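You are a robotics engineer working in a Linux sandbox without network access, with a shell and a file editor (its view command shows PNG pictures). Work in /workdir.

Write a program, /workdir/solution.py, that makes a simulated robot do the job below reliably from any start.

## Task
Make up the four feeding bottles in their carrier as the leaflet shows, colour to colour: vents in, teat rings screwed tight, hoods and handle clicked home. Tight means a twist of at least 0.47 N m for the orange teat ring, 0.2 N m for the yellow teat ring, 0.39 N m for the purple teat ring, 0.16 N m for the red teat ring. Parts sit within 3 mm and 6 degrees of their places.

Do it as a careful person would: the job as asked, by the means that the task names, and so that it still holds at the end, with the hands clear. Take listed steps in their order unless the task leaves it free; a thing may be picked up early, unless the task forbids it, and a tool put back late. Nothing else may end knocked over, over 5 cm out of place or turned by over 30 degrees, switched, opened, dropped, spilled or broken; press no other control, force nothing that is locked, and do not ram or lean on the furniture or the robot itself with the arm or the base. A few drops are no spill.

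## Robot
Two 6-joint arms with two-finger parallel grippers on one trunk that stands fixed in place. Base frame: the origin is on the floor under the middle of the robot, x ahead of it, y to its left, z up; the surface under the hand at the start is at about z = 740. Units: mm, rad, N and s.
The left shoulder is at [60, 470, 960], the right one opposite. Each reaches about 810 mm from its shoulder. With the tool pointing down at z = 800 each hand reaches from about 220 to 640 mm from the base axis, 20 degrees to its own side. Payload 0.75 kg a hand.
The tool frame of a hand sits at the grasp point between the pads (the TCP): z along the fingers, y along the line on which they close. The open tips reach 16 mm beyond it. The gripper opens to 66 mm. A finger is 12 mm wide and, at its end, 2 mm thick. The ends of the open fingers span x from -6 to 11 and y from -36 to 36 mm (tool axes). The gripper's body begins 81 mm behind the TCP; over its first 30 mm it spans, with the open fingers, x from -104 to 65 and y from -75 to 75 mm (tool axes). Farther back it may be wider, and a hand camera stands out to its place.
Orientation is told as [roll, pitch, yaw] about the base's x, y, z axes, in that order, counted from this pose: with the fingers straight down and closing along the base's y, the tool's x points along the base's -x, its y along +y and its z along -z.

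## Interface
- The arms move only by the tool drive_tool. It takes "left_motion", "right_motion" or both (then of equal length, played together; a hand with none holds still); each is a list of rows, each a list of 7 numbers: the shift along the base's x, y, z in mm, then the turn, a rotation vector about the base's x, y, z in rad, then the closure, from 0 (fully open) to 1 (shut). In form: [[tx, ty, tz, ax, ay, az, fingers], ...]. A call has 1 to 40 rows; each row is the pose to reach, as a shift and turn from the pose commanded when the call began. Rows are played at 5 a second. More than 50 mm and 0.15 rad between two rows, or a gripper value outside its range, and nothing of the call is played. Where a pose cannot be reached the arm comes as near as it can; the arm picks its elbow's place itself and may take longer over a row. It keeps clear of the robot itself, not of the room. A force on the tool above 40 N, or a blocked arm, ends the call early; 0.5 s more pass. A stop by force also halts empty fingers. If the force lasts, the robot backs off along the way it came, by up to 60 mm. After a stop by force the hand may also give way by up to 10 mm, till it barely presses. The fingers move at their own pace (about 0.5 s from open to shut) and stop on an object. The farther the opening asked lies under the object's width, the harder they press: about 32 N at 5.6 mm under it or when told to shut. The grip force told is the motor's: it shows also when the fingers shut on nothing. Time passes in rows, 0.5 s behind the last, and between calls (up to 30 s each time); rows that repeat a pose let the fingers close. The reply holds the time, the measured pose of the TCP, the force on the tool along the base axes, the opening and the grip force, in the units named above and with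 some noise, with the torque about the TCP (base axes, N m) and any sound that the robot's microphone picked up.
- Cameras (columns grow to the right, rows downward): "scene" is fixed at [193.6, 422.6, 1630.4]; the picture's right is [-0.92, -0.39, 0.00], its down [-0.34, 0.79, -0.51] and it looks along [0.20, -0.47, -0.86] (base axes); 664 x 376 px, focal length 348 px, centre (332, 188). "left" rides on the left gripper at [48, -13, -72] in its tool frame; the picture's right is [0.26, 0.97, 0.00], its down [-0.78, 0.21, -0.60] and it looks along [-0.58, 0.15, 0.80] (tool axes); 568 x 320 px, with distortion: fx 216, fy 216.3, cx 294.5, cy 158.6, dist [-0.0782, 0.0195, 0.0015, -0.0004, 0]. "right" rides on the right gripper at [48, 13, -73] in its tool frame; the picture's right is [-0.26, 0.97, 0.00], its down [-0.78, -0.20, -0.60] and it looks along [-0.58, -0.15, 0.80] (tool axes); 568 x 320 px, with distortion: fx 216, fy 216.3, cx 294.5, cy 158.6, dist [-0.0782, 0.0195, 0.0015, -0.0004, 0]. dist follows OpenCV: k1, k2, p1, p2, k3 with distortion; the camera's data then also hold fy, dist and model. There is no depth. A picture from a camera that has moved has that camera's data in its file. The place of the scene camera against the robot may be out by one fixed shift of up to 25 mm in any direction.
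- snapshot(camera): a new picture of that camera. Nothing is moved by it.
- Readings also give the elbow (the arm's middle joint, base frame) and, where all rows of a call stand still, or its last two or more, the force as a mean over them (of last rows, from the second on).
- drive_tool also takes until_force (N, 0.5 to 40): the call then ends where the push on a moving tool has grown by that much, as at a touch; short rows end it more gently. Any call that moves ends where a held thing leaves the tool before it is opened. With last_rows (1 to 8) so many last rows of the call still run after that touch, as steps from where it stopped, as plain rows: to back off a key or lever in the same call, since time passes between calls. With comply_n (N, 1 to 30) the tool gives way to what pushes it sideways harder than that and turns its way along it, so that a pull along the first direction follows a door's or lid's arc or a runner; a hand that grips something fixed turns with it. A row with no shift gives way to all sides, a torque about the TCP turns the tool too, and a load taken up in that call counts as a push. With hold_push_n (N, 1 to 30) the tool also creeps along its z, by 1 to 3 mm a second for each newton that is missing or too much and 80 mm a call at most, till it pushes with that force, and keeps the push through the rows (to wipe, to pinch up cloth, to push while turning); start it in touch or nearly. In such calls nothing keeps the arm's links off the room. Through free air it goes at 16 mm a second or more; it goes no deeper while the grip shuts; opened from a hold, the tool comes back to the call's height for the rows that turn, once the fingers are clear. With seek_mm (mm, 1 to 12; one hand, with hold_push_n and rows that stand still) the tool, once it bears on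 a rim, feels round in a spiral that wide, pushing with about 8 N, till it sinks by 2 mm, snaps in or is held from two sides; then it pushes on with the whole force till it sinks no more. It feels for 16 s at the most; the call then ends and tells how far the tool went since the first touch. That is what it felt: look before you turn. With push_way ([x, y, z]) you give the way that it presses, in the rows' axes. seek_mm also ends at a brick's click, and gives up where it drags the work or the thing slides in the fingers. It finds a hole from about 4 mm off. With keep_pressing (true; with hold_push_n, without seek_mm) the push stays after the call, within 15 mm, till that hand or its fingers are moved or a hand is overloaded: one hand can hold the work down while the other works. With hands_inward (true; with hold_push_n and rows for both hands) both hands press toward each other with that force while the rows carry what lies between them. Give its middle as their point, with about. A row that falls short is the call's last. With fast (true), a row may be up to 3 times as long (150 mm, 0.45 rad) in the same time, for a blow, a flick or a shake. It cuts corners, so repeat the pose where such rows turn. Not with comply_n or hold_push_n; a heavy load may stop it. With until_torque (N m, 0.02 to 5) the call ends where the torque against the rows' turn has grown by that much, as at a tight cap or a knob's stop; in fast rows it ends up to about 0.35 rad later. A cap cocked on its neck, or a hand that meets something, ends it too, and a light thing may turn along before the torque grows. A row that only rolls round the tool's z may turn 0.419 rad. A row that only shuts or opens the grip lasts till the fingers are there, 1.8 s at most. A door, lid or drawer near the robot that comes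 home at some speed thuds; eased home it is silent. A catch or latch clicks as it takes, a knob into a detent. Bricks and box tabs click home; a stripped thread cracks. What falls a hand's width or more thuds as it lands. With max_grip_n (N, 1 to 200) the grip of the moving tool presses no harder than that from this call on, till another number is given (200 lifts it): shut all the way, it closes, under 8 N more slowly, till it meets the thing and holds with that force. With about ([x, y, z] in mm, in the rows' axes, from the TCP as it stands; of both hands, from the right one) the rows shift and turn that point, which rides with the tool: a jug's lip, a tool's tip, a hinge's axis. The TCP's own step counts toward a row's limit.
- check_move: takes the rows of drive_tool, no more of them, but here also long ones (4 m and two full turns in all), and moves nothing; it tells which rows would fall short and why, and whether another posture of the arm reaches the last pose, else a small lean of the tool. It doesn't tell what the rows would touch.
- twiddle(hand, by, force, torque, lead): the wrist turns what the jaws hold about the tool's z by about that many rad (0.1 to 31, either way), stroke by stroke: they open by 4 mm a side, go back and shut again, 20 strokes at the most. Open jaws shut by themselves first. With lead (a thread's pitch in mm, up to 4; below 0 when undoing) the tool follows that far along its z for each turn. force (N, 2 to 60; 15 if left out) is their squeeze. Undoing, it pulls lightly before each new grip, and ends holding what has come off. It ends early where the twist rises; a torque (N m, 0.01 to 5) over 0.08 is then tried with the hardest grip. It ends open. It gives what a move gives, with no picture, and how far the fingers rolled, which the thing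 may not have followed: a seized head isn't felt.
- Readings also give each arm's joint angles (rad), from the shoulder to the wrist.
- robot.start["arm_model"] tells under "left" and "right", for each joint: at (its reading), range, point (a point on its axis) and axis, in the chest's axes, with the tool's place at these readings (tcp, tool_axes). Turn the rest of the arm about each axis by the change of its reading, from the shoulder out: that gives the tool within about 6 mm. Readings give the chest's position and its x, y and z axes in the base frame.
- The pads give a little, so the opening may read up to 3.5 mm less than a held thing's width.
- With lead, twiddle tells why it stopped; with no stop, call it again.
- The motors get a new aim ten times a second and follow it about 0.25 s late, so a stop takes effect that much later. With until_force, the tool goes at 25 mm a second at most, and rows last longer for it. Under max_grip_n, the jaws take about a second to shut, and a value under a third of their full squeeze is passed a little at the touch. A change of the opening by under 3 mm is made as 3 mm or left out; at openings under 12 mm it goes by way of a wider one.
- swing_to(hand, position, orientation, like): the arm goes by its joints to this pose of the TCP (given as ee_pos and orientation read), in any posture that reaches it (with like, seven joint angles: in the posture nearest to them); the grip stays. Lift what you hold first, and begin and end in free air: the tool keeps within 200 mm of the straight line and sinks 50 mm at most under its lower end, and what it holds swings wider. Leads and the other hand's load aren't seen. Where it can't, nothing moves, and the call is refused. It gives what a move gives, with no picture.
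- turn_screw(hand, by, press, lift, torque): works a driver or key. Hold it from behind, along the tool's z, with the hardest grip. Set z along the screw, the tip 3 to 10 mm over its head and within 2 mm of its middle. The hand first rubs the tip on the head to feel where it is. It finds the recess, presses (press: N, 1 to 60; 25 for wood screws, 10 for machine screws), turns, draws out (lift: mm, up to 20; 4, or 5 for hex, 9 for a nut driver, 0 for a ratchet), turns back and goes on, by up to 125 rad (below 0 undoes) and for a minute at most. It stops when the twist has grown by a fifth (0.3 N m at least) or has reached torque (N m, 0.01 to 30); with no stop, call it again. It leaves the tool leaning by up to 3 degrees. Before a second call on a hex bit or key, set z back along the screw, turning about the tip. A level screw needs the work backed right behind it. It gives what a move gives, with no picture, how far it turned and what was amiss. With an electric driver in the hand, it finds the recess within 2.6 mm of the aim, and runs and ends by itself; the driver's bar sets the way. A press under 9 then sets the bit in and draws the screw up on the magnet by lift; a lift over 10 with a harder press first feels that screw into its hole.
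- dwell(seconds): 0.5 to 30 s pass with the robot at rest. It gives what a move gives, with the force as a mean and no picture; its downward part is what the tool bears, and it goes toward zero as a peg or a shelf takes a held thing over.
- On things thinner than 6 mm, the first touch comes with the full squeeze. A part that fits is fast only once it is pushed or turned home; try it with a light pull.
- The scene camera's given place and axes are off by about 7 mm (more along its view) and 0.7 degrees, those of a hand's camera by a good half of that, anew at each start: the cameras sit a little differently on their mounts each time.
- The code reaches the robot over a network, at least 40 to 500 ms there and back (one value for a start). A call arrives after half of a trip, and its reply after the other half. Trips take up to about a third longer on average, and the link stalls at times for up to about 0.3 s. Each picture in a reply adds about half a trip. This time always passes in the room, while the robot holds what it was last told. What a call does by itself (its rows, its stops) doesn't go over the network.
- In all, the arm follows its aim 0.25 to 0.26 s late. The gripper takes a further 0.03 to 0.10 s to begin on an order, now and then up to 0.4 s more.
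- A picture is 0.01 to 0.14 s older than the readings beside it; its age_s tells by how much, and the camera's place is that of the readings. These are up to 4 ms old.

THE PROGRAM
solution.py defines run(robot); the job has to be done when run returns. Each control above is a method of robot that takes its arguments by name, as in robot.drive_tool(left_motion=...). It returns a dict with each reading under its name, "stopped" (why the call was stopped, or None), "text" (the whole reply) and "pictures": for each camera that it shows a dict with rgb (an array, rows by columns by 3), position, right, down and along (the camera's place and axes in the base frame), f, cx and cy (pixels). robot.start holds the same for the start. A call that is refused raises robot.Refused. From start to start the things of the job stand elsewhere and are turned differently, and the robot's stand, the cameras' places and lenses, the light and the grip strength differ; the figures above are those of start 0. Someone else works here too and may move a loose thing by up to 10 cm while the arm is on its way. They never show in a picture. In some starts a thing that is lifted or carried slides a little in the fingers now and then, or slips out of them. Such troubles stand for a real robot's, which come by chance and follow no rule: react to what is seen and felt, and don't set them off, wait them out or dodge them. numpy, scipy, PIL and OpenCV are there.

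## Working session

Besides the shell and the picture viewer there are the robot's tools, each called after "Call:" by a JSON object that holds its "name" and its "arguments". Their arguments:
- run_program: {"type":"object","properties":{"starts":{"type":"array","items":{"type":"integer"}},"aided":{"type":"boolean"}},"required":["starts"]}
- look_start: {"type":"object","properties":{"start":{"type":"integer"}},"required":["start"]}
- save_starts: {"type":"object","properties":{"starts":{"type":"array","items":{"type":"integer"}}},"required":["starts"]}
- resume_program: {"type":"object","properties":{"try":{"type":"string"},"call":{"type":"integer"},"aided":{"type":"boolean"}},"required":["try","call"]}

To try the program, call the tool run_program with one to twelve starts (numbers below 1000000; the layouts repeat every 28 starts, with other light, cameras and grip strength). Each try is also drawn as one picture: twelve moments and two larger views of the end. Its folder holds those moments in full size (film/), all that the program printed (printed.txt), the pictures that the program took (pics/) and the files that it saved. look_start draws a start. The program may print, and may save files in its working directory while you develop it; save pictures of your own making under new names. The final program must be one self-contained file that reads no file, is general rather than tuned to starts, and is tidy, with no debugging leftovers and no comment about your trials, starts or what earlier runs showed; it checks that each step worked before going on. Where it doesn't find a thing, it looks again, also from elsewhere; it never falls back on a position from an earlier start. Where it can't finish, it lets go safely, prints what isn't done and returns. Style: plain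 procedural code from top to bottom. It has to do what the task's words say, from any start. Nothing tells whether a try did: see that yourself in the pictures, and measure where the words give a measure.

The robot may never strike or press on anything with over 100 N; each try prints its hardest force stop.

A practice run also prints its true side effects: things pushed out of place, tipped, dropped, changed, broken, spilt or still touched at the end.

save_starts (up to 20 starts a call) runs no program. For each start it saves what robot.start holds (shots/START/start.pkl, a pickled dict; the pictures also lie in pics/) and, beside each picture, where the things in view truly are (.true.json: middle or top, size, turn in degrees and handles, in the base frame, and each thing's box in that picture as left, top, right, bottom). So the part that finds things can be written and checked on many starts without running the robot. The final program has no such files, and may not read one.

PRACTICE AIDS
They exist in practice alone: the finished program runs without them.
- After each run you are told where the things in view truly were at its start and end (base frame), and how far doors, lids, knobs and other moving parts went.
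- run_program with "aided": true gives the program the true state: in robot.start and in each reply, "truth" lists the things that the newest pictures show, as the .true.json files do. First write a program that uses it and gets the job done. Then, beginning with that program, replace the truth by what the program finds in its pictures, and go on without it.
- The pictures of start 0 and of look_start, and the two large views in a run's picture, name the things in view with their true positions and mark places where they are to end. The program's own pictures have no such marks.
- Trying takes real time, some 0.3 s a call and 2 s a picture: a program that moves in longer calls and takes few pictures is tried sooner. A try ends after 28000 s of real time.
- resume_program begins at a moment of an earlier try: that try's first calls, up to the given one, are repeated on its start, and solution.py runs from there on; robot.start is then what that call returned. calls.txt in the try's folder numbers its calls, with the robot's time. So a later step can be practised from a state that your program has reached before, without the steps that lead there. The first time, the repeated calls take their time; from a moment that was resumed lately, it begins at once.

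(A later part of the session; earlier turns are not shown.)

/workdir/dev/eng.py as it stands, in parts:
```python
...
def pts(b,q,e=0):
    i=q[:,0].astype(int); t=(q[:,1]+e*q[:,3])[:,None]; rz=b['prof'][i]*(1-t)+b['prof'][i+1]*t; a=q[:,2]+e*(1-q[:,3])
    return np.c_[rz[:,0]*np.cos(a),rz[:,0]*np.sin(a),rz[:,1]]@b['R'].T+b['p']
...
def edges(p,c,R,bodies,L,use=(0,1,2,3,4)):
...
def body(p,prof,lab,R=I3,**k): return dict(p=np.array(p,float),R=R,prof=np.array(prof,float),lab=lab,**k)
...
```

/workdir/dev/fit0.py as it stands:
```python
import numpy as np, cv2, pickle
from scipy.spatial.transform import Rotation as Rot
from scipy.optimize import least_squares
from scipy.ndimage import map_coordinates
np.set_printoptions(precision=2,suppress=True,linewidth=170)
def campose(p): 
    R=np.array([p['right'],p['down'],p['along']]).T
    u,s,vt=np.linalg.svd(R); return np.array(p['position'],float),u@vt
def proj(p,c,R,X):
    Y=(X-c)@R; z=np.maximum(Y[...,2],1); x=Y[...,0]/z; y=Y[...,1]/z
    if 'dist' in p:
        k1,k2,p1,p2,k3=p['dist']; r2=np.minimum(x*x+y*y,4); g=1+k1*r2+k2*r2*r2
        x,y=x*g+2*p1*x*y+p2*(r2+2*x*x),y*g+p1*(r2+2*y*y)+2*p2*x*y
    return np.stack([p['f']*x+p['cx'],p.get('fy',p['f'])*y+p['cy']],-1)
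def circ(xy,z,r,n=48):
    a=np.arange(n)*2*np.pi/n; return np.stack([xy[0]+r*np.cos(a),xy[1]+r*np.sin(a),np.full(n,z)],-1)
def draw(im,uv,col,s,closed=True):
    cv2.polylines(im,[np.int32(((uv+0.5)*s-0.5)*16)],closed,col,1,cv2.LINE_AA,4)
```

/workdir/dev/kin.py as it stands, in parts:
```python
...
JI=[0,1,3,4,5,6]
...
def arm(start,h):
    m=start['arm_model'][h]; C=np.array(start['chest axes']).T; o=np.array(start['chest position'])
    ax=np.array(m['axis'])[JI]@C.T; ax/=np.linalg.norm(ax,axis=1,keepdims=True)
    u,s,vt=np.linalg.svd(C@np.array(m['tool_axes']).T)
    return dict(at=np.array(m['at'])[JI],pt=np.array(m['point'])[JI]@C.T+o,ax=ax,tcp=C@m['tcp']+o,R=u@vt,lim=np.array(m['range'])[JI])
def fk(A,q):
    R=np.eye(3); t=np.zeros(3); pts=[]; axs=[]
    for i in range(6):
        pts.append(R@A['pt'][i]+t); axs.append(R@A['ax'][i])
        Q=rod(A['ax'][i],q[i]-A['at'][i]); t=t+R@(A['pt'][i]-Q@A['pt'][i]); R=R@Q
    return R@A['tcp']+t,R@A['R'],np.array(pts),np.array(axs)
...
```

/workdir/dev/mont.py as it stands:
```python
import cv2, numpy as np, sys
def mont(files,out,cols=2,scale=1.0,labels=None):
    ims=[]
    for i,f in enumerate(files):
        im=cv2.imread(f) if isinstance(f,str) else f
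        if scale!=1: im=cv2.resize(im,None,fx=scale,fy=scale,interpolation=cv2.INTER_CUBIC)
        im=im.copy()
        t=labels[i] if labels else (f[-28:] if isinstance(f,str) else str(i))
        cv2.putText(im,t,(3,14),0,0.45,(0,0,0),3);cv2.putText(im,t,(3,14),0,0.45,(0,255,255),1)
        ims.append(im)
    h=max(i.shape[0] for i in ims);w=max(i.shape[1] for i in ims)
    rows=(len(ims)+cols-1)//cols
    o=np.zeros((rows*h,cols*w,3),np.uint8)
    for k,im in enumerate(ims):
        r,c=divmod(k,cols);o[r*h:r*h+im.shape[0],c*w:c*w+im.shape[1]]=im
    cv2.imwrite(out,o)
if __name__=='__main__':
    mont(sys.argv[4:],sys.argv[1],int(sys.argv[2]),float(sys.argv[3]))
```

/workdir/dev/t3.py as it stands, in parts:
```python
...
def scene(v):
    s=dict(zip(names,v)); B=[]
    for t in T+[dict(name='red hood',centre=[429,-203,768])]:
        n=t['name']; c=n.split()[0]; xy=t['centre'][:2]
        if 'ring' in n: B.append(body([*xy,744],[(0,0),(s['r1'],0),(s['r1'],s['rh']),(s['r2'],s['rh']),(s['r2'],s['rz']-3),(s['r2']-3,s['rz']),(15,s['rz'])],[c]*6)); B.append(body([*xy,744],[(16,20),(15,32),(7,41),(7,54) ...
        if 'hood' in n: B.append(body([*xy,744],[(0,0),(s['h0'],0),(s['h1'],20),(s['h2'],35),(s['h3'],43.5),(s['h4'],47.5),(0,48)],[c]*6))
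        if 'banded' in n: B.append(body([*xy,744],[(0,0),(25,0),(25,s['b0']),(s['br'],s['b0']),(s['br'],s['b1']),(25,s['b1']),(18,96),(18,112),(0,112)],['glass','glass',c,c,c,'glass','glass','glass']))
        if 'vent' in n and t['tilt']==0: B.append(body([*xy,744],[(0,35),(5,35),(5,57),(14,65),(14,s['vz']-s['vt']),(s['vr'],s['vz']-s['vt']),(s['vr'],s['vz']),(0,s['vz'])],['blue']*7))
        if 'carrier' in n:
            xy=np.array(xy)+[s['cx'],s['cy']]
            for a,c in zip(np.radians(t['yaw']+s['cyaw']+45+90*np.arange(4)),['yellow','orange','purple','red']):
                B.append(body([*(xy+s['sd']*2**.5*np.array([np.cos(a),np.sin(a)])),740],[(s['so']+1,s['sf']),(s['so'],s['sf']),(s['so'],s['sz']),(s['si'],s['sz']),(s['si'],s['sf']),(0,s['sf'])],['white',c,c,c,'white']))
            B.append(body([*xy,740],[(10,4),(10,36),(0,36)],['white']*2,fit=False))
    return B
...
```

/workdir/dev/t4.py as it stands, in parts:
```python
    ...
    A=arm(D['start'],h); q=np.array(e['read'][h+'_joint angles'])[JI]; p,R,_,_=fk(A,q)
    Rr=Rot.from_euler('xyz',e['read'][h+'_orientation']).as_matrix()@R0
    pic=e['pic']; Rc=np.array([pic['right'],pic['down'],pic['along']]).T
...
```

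```bash
cd /workdir
cat > dev/t5.py <<'E'
import os
os.environ['OMP_NUM_THREADS']='1';os.environ['OPENBLAS_NUM_THREADS']='1'
from eng import *
from mont import mont
import sys
def scene(T):
    B=[]; d={t['name']:np.array(t['centre'],float) for t in T}
    T=list(T)
    if 'red hood' not in d: T.append(dict(name='red hood',centre=d['purple hood']+(d['purple teat ring']-d['yellow teat ring'])/3))
    for t in T:
        n=t['name']; c=n.split()[0]; xy=t['centre'][:2]
        if 'ring' in n: B.append(body([*xy,744],[(0,0),(23.7,0),(23.7,12.4),(20.5,12.4),(20.5,19),(17.5,22),(15,22)],[c]*6)); B.append(body([*xy,744],[(16,20),(15,32),(7,41),(7,54),(0,57)],['glass']*4,fit=False))
        if 'hood' in n: B.append(body([*xy,744],[(0,0),(23,0),(22.6,20),(20.2,35),(16.7,43.5),(9.5,47.5),(0,48)],[c]*6))
        if 'banded' in n: B.append(body([*xy,744],[(0,0),(24.9,0),(24.9,60.5),(25,60.5),(25,82.6),(24.9,82.6),(18,96),(18,112),(0,112)],['glass','glass',c,c,c,'glass','glass','glass']))
        if 'vent' in n and t['tilt']==0: B.append(body([*xy,744],[(0,35),(5,35),(5,57),(14,65),(14,71.5),(17.85,71.5),(17.85,74.5),(0,74.5)],['blue']*7))
        if 'carrier' in n:
            xy=np.array(xy)
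            for a,c in zip(np.radians(t['yaw']+45+90*np.arange(4)),['yellow','orange','purple','red']):
                B.append(body([*(xy+45*2**.5*np.array([np.cos(a),np.sin(a)])),740],[(31,4.5),(31,36.4),(27.8,36.4),(27.8,4.5)],[c,c,c]))
            B.append(body([*xy,740],[(10,4),(10,36),(0,36)],['white']*2,fit=False))
    return B
def cam(e,x):
    c,R=campose(e['pic']); tcp=np.array(e['read'][e['cam']+'_ee_pos']); dR=Rot.from_rotvec(x[3:]/100).as_matrix()
    return tcp+x[:3]+dR@(c-tcp),dR@R
def fitcam(e,B,x):
    p=e['pic']
    for L in [14,10,7,5,3,2,2]:
        E=edges(p,*cam(e,x),B,L)
        if not E: return x,np.zeros((6,6)),0,9
        X=np.concatenate([pts(B[bi],q) for bi,q,uv,n in E]); uv=np.concatenate([a[2] for a in E]); n=np.concatenate([a[3] for a in E])
        f=lambda x:((proj(p,*cam(e,x),X)-uv)*n).sum(1)
        for _ in range(4):
            r=f(x); J=np.array([(f(x+1e-3*np.eye(6)[j])-r)/1e-3 for j in range(6)]).T; w=1/(1+(r/(L*.2))**2)
            A=J.T@(J*w[:,None]); x=x-np.linalg.solve(A+np.eye(6)*(1 if L>6 else .01),J.T@(w*r))
    return x,A,len(r),np.median(abs(r))
if __name__=='__main__':
  for run in sys.argv[1:]:
    D=pickle.load(open(f'/workdir/runs/{run}/log.pkl','rb')); B=scene(D['start']['truth']); out=[]; prev={}
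    for e in D['pics']:
        h=e['cam']; Rt=Rot.from_euler('xyz',e['read'][h+'_orientation']).as_matrix()
        starts=[np.r_[prev[h][:3],Rt@prev[h][3:]]] if h in prev else []
        best=None
        for x0 in starts+[np.zeros(6),np.array([0,0,0,0,0,8.]),np.array([0,0,0,0,0,-8.])]:
            r=fitcam(e,B,x0)
            if best is None or r[2]/(r[3]+.1)>best[2]/(best[3]+.1): best=r
            if best[3]<.22 and best[2]>200: break
        x,A,n,m=best
        if m<.3 and n>150: prev[h]=np.r_[x[:3],Rt.T@x[3:]]
        c,R=cam(e,x); pp={k:v for k,v in e['pic'].items() if k not in('rgb','M','F','dark')}
        out.append(dict(h=h,x=x,A=A,n=n,m=m,c=c,R=R,pic=pp,read=e['read'],tag=e['tag']))
        for k in('M','F','dark'): e['pic'].pop(k,None)
    pickle.dump((D['start'],out),open(f'cal_{run}.pkl','wb'))
    print(run,[(o['n'],round(float(o['m']),2)) for o in out if o['m']>.25 or o['n']<150])
E
cd dev; (python3 t5.py 006_start25 006_start3 & python3 t5.py 006_start26; wait)
python3 - <<'E'
import pickle,numpy as np
np.set_printoptions(precision=2,suppress=True,linewidth=170)
for run in ['006_start25']:
    s,out=pickle.load(open(f'cal_{run}.pkl','rb'))
    for o in out[:16]+out[34:50]: print(o['h'][0],o['tag'],np.array(o['read'][o['h']+'_joint angles'])[[0,1,3,4,5,6]],o['x'][:3],np.degrees(o['x'][3:]/100),o['n'])
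E
```

```text
006_start26 [(410, 0.26), (344, 0.25), (221, 0.27), (235, 0.28), (233, 0.26), (232, 0.26), (40, 0.67), (301, 0.34), (336, 0.29), (129, 0.12), (142, 0.14), (55, 0.28), (226, 0.29), (477, 0.26), (357, 0.29), (360, 0.25), (353, 0.34), (247, 0.31), (248, 0.31), (133, 0.19), (238, 0.39), (213, 0.26), (314, 0.25), (359, 0.29), (465, 0.27), (91, 0.25)]
006_start25 [(403, 0.26), (326, 0.25), (380, 0.28), (353, 0.29), (409, 0.29), (377, 0.28), (381, 0.27), (282, 0.28), (550, 0.26), (73, 0.1), (303, 0.27), (300, 0.27), (191, 0.3), (201, 0.27), (198, 0.31), (199, 0.32), (199, 0.27), (387, 0.38), (258, 0.26), (237, 0.27), (392, 0.26), (113, 0.17), (305, 0.29), (44, 0.12), (350, 0.25), (280, 0.26)]
006_start3 [(135, 0.11), (309, 0.26), (319, 0.28), (323, 0.25), (142, 0.14), (339, 0.25), (301, 0.31), (437, 0.28), (450, 0.28), (445, 0.26), (437, 0.26), (477, 0.26), (315, 0.31), (267, 0.31), (258, 0.28), (262, 0.34), (259, 0.28), (378, 0.28), (289, 0.29), (313, 0.34), (390, 0.33), (335, 0.25), (229, 0.3), (263, 0.36), (291, 0.35), (433, 0.27), (278, 0.45), (237, 0.36), (348, 0.29), (114, 0.26), (226, 0.26), (536, 0.28), (81, 0.1)]
r a [ 0.81 -0.45  2.21  0.02  1.04  0.86] [-0.53 -1.71 -1.68] [-1.07 -0.03 -2.32] 403
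r a [ 1.07  0.6   0.91 -0.17  1.53  1.46] [ 1.53 -0.73  0.93] [-0.66 -0.57 -2.86] 326
r a [ 0.64 -0.29  2.12  0.05  1.13  1.08] [ 0.66 -0.64  0.1 ] [-1.51  0.29 -2.33] 255
r b [ 0.63 -0.29  2.13  0.06  1.13  1.06] [ 0.82 -0.74  0.58] [-1.53  0.4  -2.31] 259
r b [ 0.64 -0.29  2.12  0.05  1.13  1.08] [ 0.93 -0.6   0.31] [-1.48  0.4  -2.34] 258
r b [ 0.63 -0.29  2.12  0.05  1.13  1.07] [ 1.37 -0.8   0.55] [-1.49  0.47 -2.34] 252
r b [ 0.64 -0.3   2.13  0.06  1.12  1.07] [ 0.95 -0.74  0.33] [-1.51  0.34 -2.35] 257
r a [ 0.65 -0.15  1.89  0.15  1.22  1.72] [ 1.35  0.84 -0.43] [-1.73  0.46 -2.5 ] 160
r a [ 0.95  0.31  1.39 -0.05  1.07  2.58] [-0.28  2.09 -1.61] [-0.99 -0.37 -2.3 ] 366
r a [0.45 0.22 1.51 0.18 1.68 0.34] [-2.32 -1.46  0.13] [-3.11 -0.26 -2.22] 302
r b [0.44 0.23 1.51 0.18 1.67 0.33] [-2.25 -1.69  0.24] [-3.11 -0.24 -2.22] 303
r b [0.45 0.23 1.51 0.17 1.68 0.34] [-2.44 -1.23  0.4 ] [-3.14 -0.31 -2.23] 311
r b [0.45 0.24 1.5  0.18 1.68 0.34] [-2.39 -1.37  0.2 ] [-3.13 -0.27 -2.2 ] 303
r b [0.45 0.22 1.51 0.17 1.68 0.33] [-1.9  -1.44  0.12] [-3.11 -0.28 -2.23] 304
r a [ 0.47  0.8   0.65  0.21  2.14 -1.16] [ 0.44 -3.14  0.29] [-3.37 -0.52 -2.43] 380
r a [ 1.08  0.42  1.23 -0.17  1.31  1.47] [ 1.09 -1.44  0.84] [-0.46 -0.44 -2.54] 353
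l a [ 0.9   0.38  1.29  0.    1.24 -0.27] [-1.38 -0.21 12.29] [-3.47  2.01  4.08] 300
l a [ 0.83  0.09  1.64 -0.17  1.14  0.57] [-4.94  0.21  9.69] [-3.85  1.71  3.88] 344
l a [0.54 0.15 1.62 0.43 1.11 0.74] [-2.81  2.52 10.96] [-2.81  1.51  4.36] 217
l b [0.54 0.17 1.61 0.43 1.11 0.75] [-2.78  2.57 10.72] [-2.79  1.45  4.36] 240
l b [0.53 0.15 1.64 0.44 1.1  0.74] [-2.38  2.46 10.65] [-2.85  1.58  4.4 ] 230
l b [0.53 0.17 1.62 0.44 1.11 0.74] [-1.61  2.96 10.72] [-2.91  1.71  4.47] 217
l b [0.54 0.15 1.64 0.43 1.1  0.75] [-2.16  2.62 10.93] [-2.82  1.62  4.41] 246
l a [0.97 0.36 1.3  0.01 1.17 1.25] [-4.54 -1.56 12.52] [-3.04  2.9   4.07] 291
l a [0.6  0.33 1.26 0.15 1.43 1.08] [-6.71  1.25  9.69] [-3.4   0.55  3.62] 159
l a [0.61 0.48 1.09 0.3  1.48 0.78] [-6.12 -2.98 13.74] [-1.61  0.44  3.58] 191
l b [0.62 0.51 1.06 0.3  1.49 0.78] [-5.17 -3.23 14.18] [-1.53  0.63  3.65] 201
l b [0.61 0.47 1.09 0.3  1.48 0.77] [-5.17 -2.66 13.81] [-1.7   0.7   3.65] 198
l b [0.61 0.51 1.06 0.31 1.49 0.77] [-6.12 -2.49 13.42] [-1.66  0.4   3.62] 199
l b [0.62 0.48 1.08 0.3  1.48 0.78] [-5.82 -3.28 13.55] [-1.62  0.53  3.62] 199
l a [0.8  0.75 0.69 0.23 1.53 1.95] [-2.52 -1.51 12.48] [-2.87  2.8   3.66] 387
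l a [0.57 0.03 1.71 0.18 1.12 0.36] [-2.56  1.5  10.56] [-3.28  1.3   4.24] 281
```

```bash
cd /workdir/dev; cat > t6.py <<'E'
import os
os.environ['OMP_NUM_THREADS']='1';os.environ['OPENBLAS_NUM_THREADS']='1'
from kin import *
from fit0 import campose
import pickle
from scipy.optimize import least_squares
np.set_printoptions(precision=2,suppress=True,linewidth=190)
R0=np.diag([-1.,1,-1]); rv=lambda v:Rot.from_rotvec(v).as_matrix()
def grav(A,q):
    p,R,pts,axs=fk(A,q); z=np.array([0,0,-1.])
    cm=[(1,(pts[1]+pts[2])/2,.8),(2,(pts[2]+pts[3])/2,.35),(3,(pts[3]+pts[4])/2,.4),(4,(pts[4]+pts[5])/2,.1),(5,p-R[:,2]*100,.7)]
    return np.array([sum(m*9.8*np.cross(c-pts[j],z)@axs[j] for k,c,m in cm if k>=j) for j in range(6)])/1000
groups=dict(off=(6,3),cam=(6,[4,4,4,.5,.5,.5]),base=(6,[5,5,5,1,1,1]),flex=(6,[.01,.5,.5,1,1,.01]),sgn=(6,[.01,.5,.5,.5,.5,.01]),gain=(6,1),link=(3,2),ecc=(12,.5))
def pred(A,o,v):
    q=o['q']; tau=o['tau']
    dq=np.radians(v['off']+v['flex']*tau+v['sgn']*np.tanh(tau/.1)+v['gain']*(q-A['at'])+v['ecc'][:6]*np.sin(q)+v['ecc'][6:]*np.cos(q))
    p,R,pts,axs=fk(A,q+dq); u=lambda a:a/np.linalg.norm(a)
    p=p+v['link'][0]*u(pts[2]-pts[1])+v['link'][1]*u(pts[4]-pts[2])+v['link'][2]*axs[1]
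    Rb=rv(np.radians(v['base'][3:])); p=Rb@(p-A['pt'][1])+A['pt'][1]+v['base'][:3]; R=Rb@R
    return p+R@(o['mc']+v['cam'][:3]),R@rv(np.radians(v['cam'][3:]))@o['mR']
def fit(A,O,use):
    def un(x):
        v={};i=0
        for g,(n,s) in groups.items():
            if g in use: v[g]=x[i:i+n]*np.array(s);i+=n
            else: v[g]=np.zeros(n)
        return v
    def errs(x):
        v=un(x);E=[]
        for o in O:
            c,R=pred(A,o,v); dR=R@o['R'].T; tcp=o['c']+o['R']@(o['mR'].T@-o['mc'])
            E.append(np.r_[c+dR@(tcp-o['c'])-tcp,100*Rot.from_matrix(dR).as_rotvec()])
        return np.array(E)
    def f(x): return np.r_[np.concatenate([o['W']@e for o,e in zip(O,errs(x))]),x]
    n=sum(groups[g][0] for g in use); s=least_squares(f,np.zeros(n),loss='soft_l1',f_scale=2,max_nfev=12)
    E=errs(s.x); return s.cost,un(s.x),E
def load(run,h):
    st,out=pickle.load(open(f'cal_{run}.pkl','rb'))
    A=arm(st,h); O=[o for o in out if o['h']==h and o['n']>200 and o['m']<.36]
    for o in O:
        o['q']=np.array(o['read'][h+'_joint angles'])[JI]; p,R,_,_=fk(A,o['q']); c,Rc=campose(o['pic']); o['mc']=(c-p)@R; o['mR']=R.T@Rc
        o['tau']=grav(A,o['q']); C=np.linalg.inv(o['A'])*1.0**2+np.diag([.3,.3,.3,.12,.12,.12])**2; o['W']=np.linalg.cholesky(np.linalg.inv(C)).T
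    return A,O
if __name__=='__main__':
  for run in ['006_start25','006_start3','006_start26']:
    for h in('left','right'):
        A,O=load(run,h); print(run,h,len(O))
        for use in (['off','cam'],['off','cam','flex'],['off','cam','flex','base'],['off','cam','flex','sgn'],['off','cam','flex','gain'],list(groups)):
            c,v,E=fit(A,O,use); print('  ',use[2:],round(c),np.sqrt((E**2).mean(0)),*([v['off'],v['cam'],v['flex']] if len(use)==3 else []))
E
python3 t6.py
```

```text
006_start25 left 25
   [] 166 [1.6  1.45 1.37 0.56 0.75 0.26]
   ['flex'] 118 [1.52 1.33 1.36 0.48 0.72 0.21] [-0.28 -0.99  0.78  2.64 -1.25  3.32] [ 1.2   4.   -6.7   0.02  0.03 -0.15] [-0.    0.02 -0.03  1.29 -0.77 -0.  ]
   ['flex', 'base'] 35 [0.96 1.19 0.89 0.45 0.47 0.15]
   ['flex', 'sgn'] 114 [1.49 1.32 1.38 0.48 0.71 0.2 ]
   ['flex', 'gain'] 110 [1.76 1.4  1.37 0.49 0.74 0.25]
   ['base', 'flex', 'sgn', 'gain', 'link', 'ecc'] 31 [1.01 1.12 0.87 0.44 0.48 0.16]
006_start25 right 27
   [] 46 [1.09 1.02 0.73 0.33 0.47 0.16]
   ['flex'] 43 [1.09 0.96 0.71 0.31 0.48 0.17] [ 0.43  0.36 -0.18 -1.65  0.63  3.17] [ 1.48  1.27 -0.15  0.26  0.1   0.05] [-0.   -0.01 -0.03 -0.05  0.13 -0.  ]
   ['flex', 'base'] 35 [1.01 0.79 0.72 0.25 0.45 0.13]
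   ['flex', 'sgn'] 42 [1.07 0.97 0.7  0.3  0.49 0.17]
   ['flex', 'gain'] 35 [1.08 0.89 0.7  0.32 0.47 0.14]
   ['base', 'flex', 'sgn', 'gain', 'link', 'ecc'] 24 [0.99 0.61 0.62 0.22 0.45 0.09]
006_start3 left 29
   [] 210 [2.98 1.67 0.95 0.65 1.42 0.27]
   ['flex'] 157 [3.27 1.1  0.87 0.45 1.54 0.3 ] [ 1.66  1.48 -2.41 -4.45  0.12  3.56] [ 0.15  1.89 -0.91 -0.26 -0.12 -0.11] [-0.   -0.07  0.43 -0.77 -0.13 -0.  ]
   ['flex', 'base'] 98 [2.38 0.79 0.78 0.38 1.2  0.3 ]
   ['flex', 'sgn'] 154 [3.26 1.12 0.87 0.44 1.54 0.31]
   ['flex', 'gain'] 141 [3.31 0.87 0.79 0.42 1.62 0.28]
   ['base', 'flex', 'sgn', 'gain', 'link', 'ecc'] 109 [2.71 0.85 0.76 0.41 1.32 0.29]
006_start3 right 26
   [] 74 [1.78 1.42 0.75 0.49 0.68 0.12]
   ['flex'] 62 [1.64 1.34 0.59 0.45 0.66 0.12] [ 0.21  0.87 -1.27 -1.2   1.53 -2.85] [ 2.    3.31 -2.7   0.26  0.01 -0.13] [-0.   -0.04  0.13 -0.3  -0.13 -0.  ]
   ['flex', 'base'] 42 [1.32 0.98 0.49 0.35 0.55 0.12]
   ['flex', 'sgn'] 61 [1.63 1.34 0.6  0.46 0.66 0.12]
   ['flex', 'gain'] 52 [1.54 1.06 0.61 0.39 0.64 0.17]
   ['base', 'flex', 'sgn', 'gain', 'link', 'ecc'] 55 [1.51 1.24 0.47 0.44 0.62 0.15]
006_start26 left 29
   [] 225 [1.96 0.69 2.16 0.57 0.98 0.25]
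   ['flex'] 206 [1.88 0.71 2.14 0.59 0.93 0.23] [ 0.19 -0.77 -1.53  0.5  -1.21 -0.27] [ 8.31 -0.07 -6.17 -0.   -0.59  0.02] [-0.    0.07  0.55  0.26 -0.57  0.  ]
   ['flex', 'base'] 181 [1.77 0.87 2.19 0.51 0.73 0.25]
   ['flex', 'sgn'] 202 [1.88 0.73 2.15 0.57 0.91 0.23]
   ['flex', 'gain'] 187 [1.85 0.72 1.96 0.56 0.9  0.19]
   ['base', 'flex', 'sgn', 'gain', 'link', 'ecc'] 160 [1.76 0.76 1.91 0.44 0.7  0.19]
006_start26 right 29
   [] 137 [2.59 1.1  1.04 0.37 1.   0.2 ]
   ['flex'] 104 [2.69 0.93 1.1  0.29 1.05 0.18] [-1.87 -0.44 -0.17  4.98  0.85 -2.56] [-8.49 -5.23  3.53 -0.28  0.45 -0.03] [-0.   -0.01 -0.03  1.13 -0.06 -0.  ]
   ['flex', 'base'] 37 [2.46 0.88 0.84 0.28 1.   0.08]
   ['flex', 'sgn'] 109 [2.69 0.94 1.08 0.28 1.06 0.19]
   ['flex', 'gain'] 97 [2.73 0.9  1.04 0.31 1.07 0.19]
   ['base', 'flex', 'sgn', 'gain', 'link', 'ecc'] 60 [2.39 0.75 1.03 0.25 0.95 0.1 ]
```

```bash
cd /workdir/dev; cat > t7.py <<'E'
import os
os.environ['OMP_NUM_THREADS']='1';os.environ['OPENBLAS_NUM_THREADS']='1'
from eng import *
from t6 import *
from t5 import cam
import sys
S=dict(sd=45,so=31,so0=31,si=27.5,si0=27.5,sz=36,sf=4.5,r0=23.7,r1=23.7,rh=12.4,r2=20.5,r3=17.5,rz=22,ri=15,h0=23,h1=22.6,h2=20.2,h3=16.7,h4=9.5,hz=48,br=25,b0=60.5,b1=82.6,vr=17.85,vt=3,vz=74.5)
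names=list(S)
def things(T):
    d={t['name']:np.array(t['centre'],float) for t in T}; T=[t for t in T if t['tilt']==0]
    if 'red hood' not in d: T.append(dict(name='red hood',centre=d['purple hood']+(d['purple teat ring']-d['yellow teat ring'])/3))
    return T
def scene(T,v):
    s=dict(zip(names,v)); B=[]; o=v[len(names):]
    for i,t in enumerate(T):
        n=t['name']; c=n.split()[0]; xy=np.array(t['centre'][:2])+o[1+2*i:3+2*i]
        if 'ring' in n: B.append(body([*xy,744],[(0,0),(s['r0'],0),(s['r1'],s['rh']),(s['r2'],s['rh']),(s['r2'],s['rz']-3),(s['r3'],s['rz']),(s['ri'],s['rz'])],[c]*6,kind='ring')); B.append(body([*xy,744],[(16,20),(15,32),(7,41),(7,54),(0,57)],['glass']*4,fit=False))
        if 'hood' in n: B.append(body([*xy,744],[(0,0),(s['h0'],0),(s['h1'],20),(s['h2'],35),(s['h3'],43.5),(s['h4'],s['hz']-.5),(0,s['hz'])],[c]*6,kind='hood'))
        if 'banded' in n: B.append(body([*xy,744],[(0,0),(s['br'],0),(s['br'],s['b0']),(s['br'],s['b1']),(18,96),(18,112),(0,112)],['glass','glass',c,'glass','glass','glass'],kind='bottle'))
        if 'vent' in n: B.append(body([*xy,744],[(0,35),(5,35),(5,57),(14,65),(14,s['vz']-s['vt']),(s['vr'],s['vz']-s['vt']),(s['vr'],s['vz']),(0,s['vz'])],['blue']*7,kind='vent'))
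        if 'carrier' in n:
            for a,c in zip(np.radians(t['yaw']+o[0]+45+90*np.arange(4)),['yellow','orange','purple','red']):
                B.append(body([*(xy+s['sd']*2**.5*np.array([np.cos(a),np.sin(a)])),740],[(s['so0'],s['sf']),(s['so'],s['sz']),(s['si'],s['sz']),(s['si0'],s['sf'])],[c,c,c],kind='sock'))
            B.append(body([*xy,740],[(10,4),(10,36),(0,36)],['white']*2,fit=False))
    return B
if __name__=='__main__':
  for run in sys.argv[1:]:
    D=pickle.load(open(f'/workdir/runs/{run}/log.pkl','rb')); st,out=pickle.load(open(f'cal_{run}.pkl','rb')); T=things(st['truth'])
    idx=[i for i,o in enumerate(out) if o['n']>180 and o['m']<.4]; P=[D['pics'][i] for i in idx]; X=np.array([out[i]['x'] for i in idx])
    v0=np.r_[list(S.values()),np.zeros(1+2*len(T))]; v=v0.copy(); n=len(v); pw=np.r_[np.full(len(S),.3),np.full(n-len(S),1/.3**2)]*10
    def res(e,x,B,E):
        c,R=cam(e,x); return np.concatenate([((proj(e['pic'],c,R,pts(B[bi],q))-uv)*n).sum(1) for bi,q,uv,n in E])
    for it,L in enumerate([3,2,2]):
        B=scene(T,v); EE=[]
        for e,x in zip(P,X):
            EE.append(edges(e['pic'],*cam(e,x),B,L)); [e['pic'].pop(k) for k in('M','F','dark')]
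        A=np.zeros((n+6*len(P),)*2); g=np.zeros(len(A)); Bs=[scene(T,v+1e-3*np.eye(n)[j]) for j in range(n)]; st_={}
        for k,(e,E) in enumerate(zip(P,EE)):
            r=res(e,X[k],B,E); J=np.zeros((len(r),n+6))
            for j,Bj in enumerate(Bs): J[:,j]=(res(e,X[k],Bj,E)-r)/1e-3
            for j in range(6): J[:,n+j]=(res(e,X[k]+1e-3*np.eye(6)[j],B,E)-r)/1e-3
            w=1/(1+(r/(L*.25))**2); ii=np.r_[:n,n+6*k:n+6*k+6]; A[np.ix_(ii,ii)]+=J.T@(J*w[:,None]); g[ii]+=J.T@(w*r)
            key=[(B[bi]['kind'],int(a[0]),'limb' if a[3] else 'c%d'%a[1]) for bi,q,_,_ in E for a in q]
            for a,b in zip(key,r): st_.setdefault(a,[]).append(b)
        A[np.arange(n),np.arange(n)]+=pw; g[:n]+=pw*(v-v0); d=-np.linalg.solve(A+1e-4*np.eye(len(A)),g); v+=d[:n]; X+=d[n:].reshape(-1,6)
    print(run,{a:round(float(b),2) for a,b in zip(names,v)},v[len(S):]); print({k:(len(a),round(float(np.median(a)),2),round(float(np.median(np.abs(a))),2)) for k,a in sorted(st_.items()) if len(a)>60})
    for k,i in enumerate(idx):
        out[i]['c'],out[i]['R']=cam(P[k],X[k]); out[i]['A']=A[n+6*k:n+6*k+6,n+6*k:n+6*k+6]
    pickle.dump((st,[out[i] for i in idx]),open(f'cal_b{run}.pkl','wb'))
E
(python3 t7.py 006_start25 006_start3 & python3 t7.py 006_start26; wait); sed -i "s/A,O=load(run,h)/A,O=load('b'+run,h)/; s/for use in (.*/for use in (['off','cam'],['off','cam','base'],['off','cam','base','flex'],list(groups)):/; s/\[v\['off'\],v\['cam'\],v\['flex'\]\] if len(use)==3/[v['off'],v['cam'],v['base'],v['flex']] if len(use)==4/" t6.py; python3 t6.py
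```

```text
006_start26 {'sd': 45.09, 'so': 31.54, 'so0': 28.34, 'si': 27.13, 'si0': 28.23, 'sz': 35.67, 'sf': 3.96, 'r0': 22.94, 'r1': 23.65, 'rh': 13.13, 'r2': 20.84, 'r3': 17.5, 'rz': 22.15, 'ri': 15.0, 'h0': 22.24, 'h1': 22.21, 'h2': 20.17, 'h3': 17.0, 'h4': 9.51, 'hz': 47.98, 'br': 24.55, 'b0': 60.37, 'b1': 82.08, 'vr': 17.84, 'vt': 2.7, 'vz': 74.94} [ 0.4  -0.19 -0.13  0.11 -0.   -0.12 -0.   -0.05  0.03  0.15 -0.01 -0.04  0.04 -0.07  0.13 -0.07  0.01 -0.05 -0.07 -0.06  0.06  0.05  0.16  0.08 -0.1   0.13  0.03  0.13 -0.14]
{('bottle', 2, 'c0'): (1163, -0.01, 0.1), ('bottle', 2, 'limb'): (109, -0.5, 0.52), ('bottle', 3, 'c0'): (1012, -0.02, 0.11), ('hood', 1, 'c0'): (620, 0.03, 0.2), ('hood', 1, 'limb'): (182, -0.02, 0.15), ('hood', 2, 'c0'): (256, 0.09, 0.17), ('hood', 2, 'limb'): (168, -0.09, 0.15), ('hood', 3, 'c0'): (426, 0.01, 0.12), ('hood', 3, 'limb'): (177, -0.16, 0.18), ('hood', 4, 'c0'): (656, -0.02, 0.15), ('ring', 1, 'c0'): (700, 0.03, 0.1), ('ring', 2, 'c0'): (1467, -0.01, 0.11), ('ring', 4, 'c0'): (65, -0.07, 0.2), ('sock', 0, 'c0'): (1647, 0.03, 0.2), ('sock', 0, 'limb'): (251, 0.28, 0.32), ('sock', 1, 'c0'): (4262, -0.03, 0.16), ('sock', 2, 'c0'): (1492, 0.01, 0.15), ('sock', 2, 'c1'): (1960, -0.01, 0.2), ('vent', 1, 'c0'): (91, 1.56, 1.56), ('vent', 5, 'c0'): (266, -0.0, 0.06), ('vent', 6, 'c0'): (436, -0.02, 0.06)}
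006_start25 {'sd': 45.11, 'so': 31.43, 'so0': 28.47, 'si': 27.22, 'si0': 28.25, 'sz': 35.99, 'sf': 4.22, 'r0': 23.16, 'r1': 23.61, 'rh': 12.97, 'r2': 20.77, 'r3': 17.5, 'rz': 22.1, 'ri': 15.0, 'h0': 22.39, 'h1': 22.19, 'h2': 20.18, 'h3': 17.04, 'h4': 9.49, 'hz': 47.94, 'br': 24.6, 'b0': 60.18, 'b1': 82.29, 'vr': 17.97, 'vt': 2.68, 'vz': 74.88} [-0.3   0.1   0.17  0.07  0.08 -0.07  0.04 -0.1  -0.13  0.09 -0.02  0.06 -0.06 -0.12  0.04  0.05  0.01  0.12 -0.05  0.12 -0.04 -0.08  0.06 -0.15 -0.05  0.19  0.05 -0.26 -0.09]
{('bottle', 2, 'c0'): (723, -0.02, 0.13), ('bottle', 2, 'limb'): (73, -0.6, 0.6), ('bottle', 3, 'c0'): (721, -0.02, 0.11), ('hood', 1, 'c0'): (354, 0.03, 0.3), ('hood', 1, 'limb'): (133, 0.1, 0.18), ('hood', 2, 'c0'): (241, 0.16, 0.25), ('hood', 2, 'limb'): (179, -0.14, 0.2), ('hood', 3, 'c0'): (435, 0.04, 0.12), ('hood', 3, 'limb'): (209, -0.14, 0.15), ('hood', 4, 'c0'): (658, -0.0, 0.11), ('ring', 1, 'c0'): (977, 0.04, 0.09), ('ring', 1, 'limb'): (79, -0.11, 0.14), ('ring', 2, 'c0'): (1343, -0.02, 0.1), ('sock', 0, 'c0'): (1335, 0.05, 0.18), ('sock', 0, 'limb'): (370, 0.27, 0.28), ('sock', 1, 'c0'): (4043, -0.05, 0.2), ('sock', 2, 'c0'): (1739, 0.0, 0.18), ('sock', 2, 'c1'): (1915, -0.0, 0.18), ('vent', 1, 'c0'): (61, 1.41, 1.41), ('vent', 5, 'c0'): (216, 0.04, 0.06), ('vent', 6, 'c0'): (431, -0.01, 0.06)}
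006_start3 {'sd': 45.0, 'so': 31.49, 'so0': 28.57, 'si': 27.3, 'si0': 28.28, 'sz': 36.19, 'sf': 4.21, 'r0': 23.26, 'r1': 23.61, 'rh': 12.77, 'r2': 20.75, 'r3': 17.5, 'rz': 22.08, 'ri': 15.0, 'h0': 22.77, 'h1': 22.5, 'h2': 20.19, 'h3': 16.8, 'h4': 9.4, 'hz': 47.79, 'br': 24.46, 'b0': 60.87, 'b1': 82.62, 'vr': 17.85, 'vt': 2.96, 'vz': 74.42} [ 0.41  0.01  0.16 -0.16  0.08  0.02  0.04 -0.02 -0.02  0.14  0.09 -0.04  0.03  0.18 -0.23  0.13  0.12 -0.08 -0.05  0.04  0.01 -0.09  0.04  0.12 -0.08 -0.1  -0.03  0.07 -0.08 -0.21 -0.08]
{('bottle', 2, 'c0'): (1021, -0.0, 0.09), ('bottle', 2, 'limb'): (112, -0.47, 0.47), ('bottle', 3, 'c0'): (877, -0.03, 0.14), ('hood', 1, 'c0'): (663, -0.01, 0.16), ('hood', 1, 'limb'): (244, -0.0, 0.2), ('hood', 2, 'c0'): (231, -0.0, 0.21), ('hood', 2, 'limb'): (173, -0.11, 0.19), ('hood', 3, 'c0'): (366, 0.06, 0.16), ('hood', 3, 'limb'): (173, -0.16, 0.19), ('hood', 4, 'c0'): (639, 0.01, 0.09), ('ring', 1, 'c0'): (878, 0.01, 0.09), ('ring', 1, 'limb'): (66, -0.1, 0.13), ('ring', 2, 'c0'): (1194, 0.01, 0.1), ('ring', 4, 'c0'): (92, -0.08, 0.19), ('sock', 0, 'c0'): (1131, 0.04, 0.25), ('sock', 0, 'limb'): (272, 0.25, 0.27), ('sock', 1, 'c0'): (3797, -0.04, 0.12), ('sock', 2, 'c0'): (1274, 0.01, 0.12), ('sock', 2, 'c1'): (1653, 0.0, 0.21), ('vent', 1, 'c0'): (156, 1.45, 1.45), ('vent', 5, 'c0'): (350, -0.02, 0.09), ('vent', 5, 'limb'): (93, -0.05, 0.1), ('vent', 6, 'c0'): (712, 0.0, 0.09)}
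006_start25 left 25
   [] 145 [1.29 1.38 1.04 0.51 0.52 0.18]
   ['base'] 43 [0.62 1.   0.72 0.32 0.23 0.12]
   ['base', 'flex'] 27 [0.43 0.85 0.67 0.31 0.24 0.13] [-0.68 -0.4  -0.5   2.39 -1.32  2.82] [ 1.19  2.08 -5.23 -0.3  -0.04 -0.11] [-6.16  1.31  2.97 -0.25  0.83  0.07] [-0.   -0.    0.05  0.26  0.15 -0.  ]
   ['base', 'flex', 'sgn', 'gain', 'link', 'ecc'] 28 [0.55 0.82 0.68 0.3  0.27 0.17]
006_start25 right 27
   [] 37 [0.91 0.62 0.42 0.19 0.32 0.13]
   ['base'] 19 [0.56 0.54 0.35 0.13 0.21 0.09]
   ['base', 'flex'] 20 [0.62 0.53 0.35 0.14 0.23 0.09] [ 0.43  0.32 -0.06 -1.6   0.77  3.18] [ 1.48  0.76 -0.34  0.15  0.08  0.08] [ 1.22  0.64  0.94 -0.2   0.07  0.05] [ 0.   -0.03 -0.07 -0.03  0.   -0.  ]
   ['base', 'flex', 'sgn', 'gain', 'link', 'ecc'] 9 [0.53 0.28 0.24 0.1  0.21 0.04]
006_start3 left 29
   [] 190 [1.97 1.34 0.99 0.52 0.79 0.21]
   ['base'] 63 [1.32 0.7  0.65 0.3  0.62 0.2 ]
   ['base', 'flex'] 53 [1.06 0.67 0.51 0.3  0.54 0.21] [ 1.04  0.24  0.09 -4.18 -0.03  3.06] [-0.82  3.2   2.44 -0.14 -0.02 -0.12] [-1.42 -5.33  2.6   0.47 -0.16 -0.11] [-0.   -0.02 -0.03  0.15  0.06  0.  ]
   ['base', 'flex', 'sgn', 'gain', 'link', 'ecc'] 48 [1.03 0.62 0.44 0.29 0.52 0.18]
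006_start3 right 26
   [] 57 [1.2  1.   0.77 0.31 0.45 0.12]
   ['base'] 28 [0.59 0.64 0.47 0.19 0.28 0.09]
   ['base', 'flex'] 28 [0.58 0.6  0.47 0.18 0.29 0.09] [ 0.37 -0.59  0.02 -1.16  1.52 -2.69] [ 2.81  3.25 -2.19  0.23 -0.12 -0.12] [ 4.13  0.81  0.25 -0.38  0.47  0.04] [-0.    0.   -0.03 -0.24 -0.09  0.  ]
   ['base', 'flex', 'sgn', 'gain', 'link', 'ecc'] 21 [0.58 0.33 0.44 0.12 0.26 0.07]
006_start26 left 29
   [] 204 [1.79 0.91 1.99 0.52 0.89 0.13]
   ['base'] 173 [1.82 0.6  2.04 0.44 0.81 0.15]
   ['base', 'flex'] 166 [1.86 0.58 1.94 0.41 0.77 0.15] [-0.23  0.23 -2.43  0.52 -1.25 -0.67] [ 7.71 -0.37 -3.58 -0.09 -0.51  0.02] [-4.95  0.15  5.41  0.03  0.37  0.03] [-0.   -0.02  0.61  0.19 -0.15 -0.  ]
   ['base', 'flex', 'sgn', 'gain', 'link', 'ecc'] 145 [1.83 0.48 1.64 0.32 0.72 0.13]
006_start26 right 29
   [] 111 [1.52 1.   0.69 0.32 0.48 0.16]
   ['base'] 27 [0.8  0.64 0.37 0.17 0.32 0.07]
   ['base', 'flex'] 36 [0.69 0.75 0.49 0.26 0.29 0.09] [-1.37 -0.45 -0.15  4.77  0.64 -2.24] [-5.7  -2.07  1.18  0.1   0.04 -0.05] [ 2.48 -3.62 -1.59  0.4   0.57 -0.15] [-0.    0.02 -0.04 -0.13 -0.06 -0.  ]
   ['base', 'flex', 'sgn', 'gain', 'link', 'ecc'] 29 [0.82 0.63 0.48 0.24 0.34 0.07]
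```

```bash
cd /workdir/dev; cat > t8.py <<'E'
from eng import *
from mont import mont
import t3
D=t3.D; v,X=pickle.load(open('t3.pkl','rb')); B=t3.scene(v)
out=[]
for k,box in [(9,(270,0,170,130)),(9,(160,40,170,130)),(8,(150,15,170,130))]:
    e=D['pics'][k]; p=e['pic']; c,R=t3.cam(e,X[k]); s=3.8
    im=cv2.resize(p['rgb'][...,::-1],None,fx=s,fy=s,interpolation=cv2.INTER_CUBIC); im=(255*(im/255)**.7).astype(np.uint8)
    for b in B:
        if b['p'][2]==740 and len(b['prof'])>3:
            for z,r in [(36,31.3),(36,27.3),(4,31),(4,27)]:
                for a in proj(p,c,R,circ(b['p'],740+z,r,40)): cv2.circle(im,tuple(np.int32((a+.5)*s-.5)),1,(0,255,0) if z>5 else (255,255,0),-1)
    x,y,w,h=[int(a*s) for a in box]; out.append(im[y:y+h,x:x+w])
D=pickle.load(open('/workdir/runs/006_start25/log.pkl','rb'))
for k in [17,18,19]:
    e=D['pics'][k]; p=e['pic']; im=cv2.resize(p['rgb'][60:320,130:470,::-1],None,fx=1.9,fy=1.9,interpolation=cv2.INTER_CUBIC); out.append((255*(im/255)**.6).astype(np.uint8)); print(e['read']['right_opening'])
mont(out,'/workdir/v/a.png',3)
E
python3 t8.py
```

```text
33.0
0.0
49.8
```

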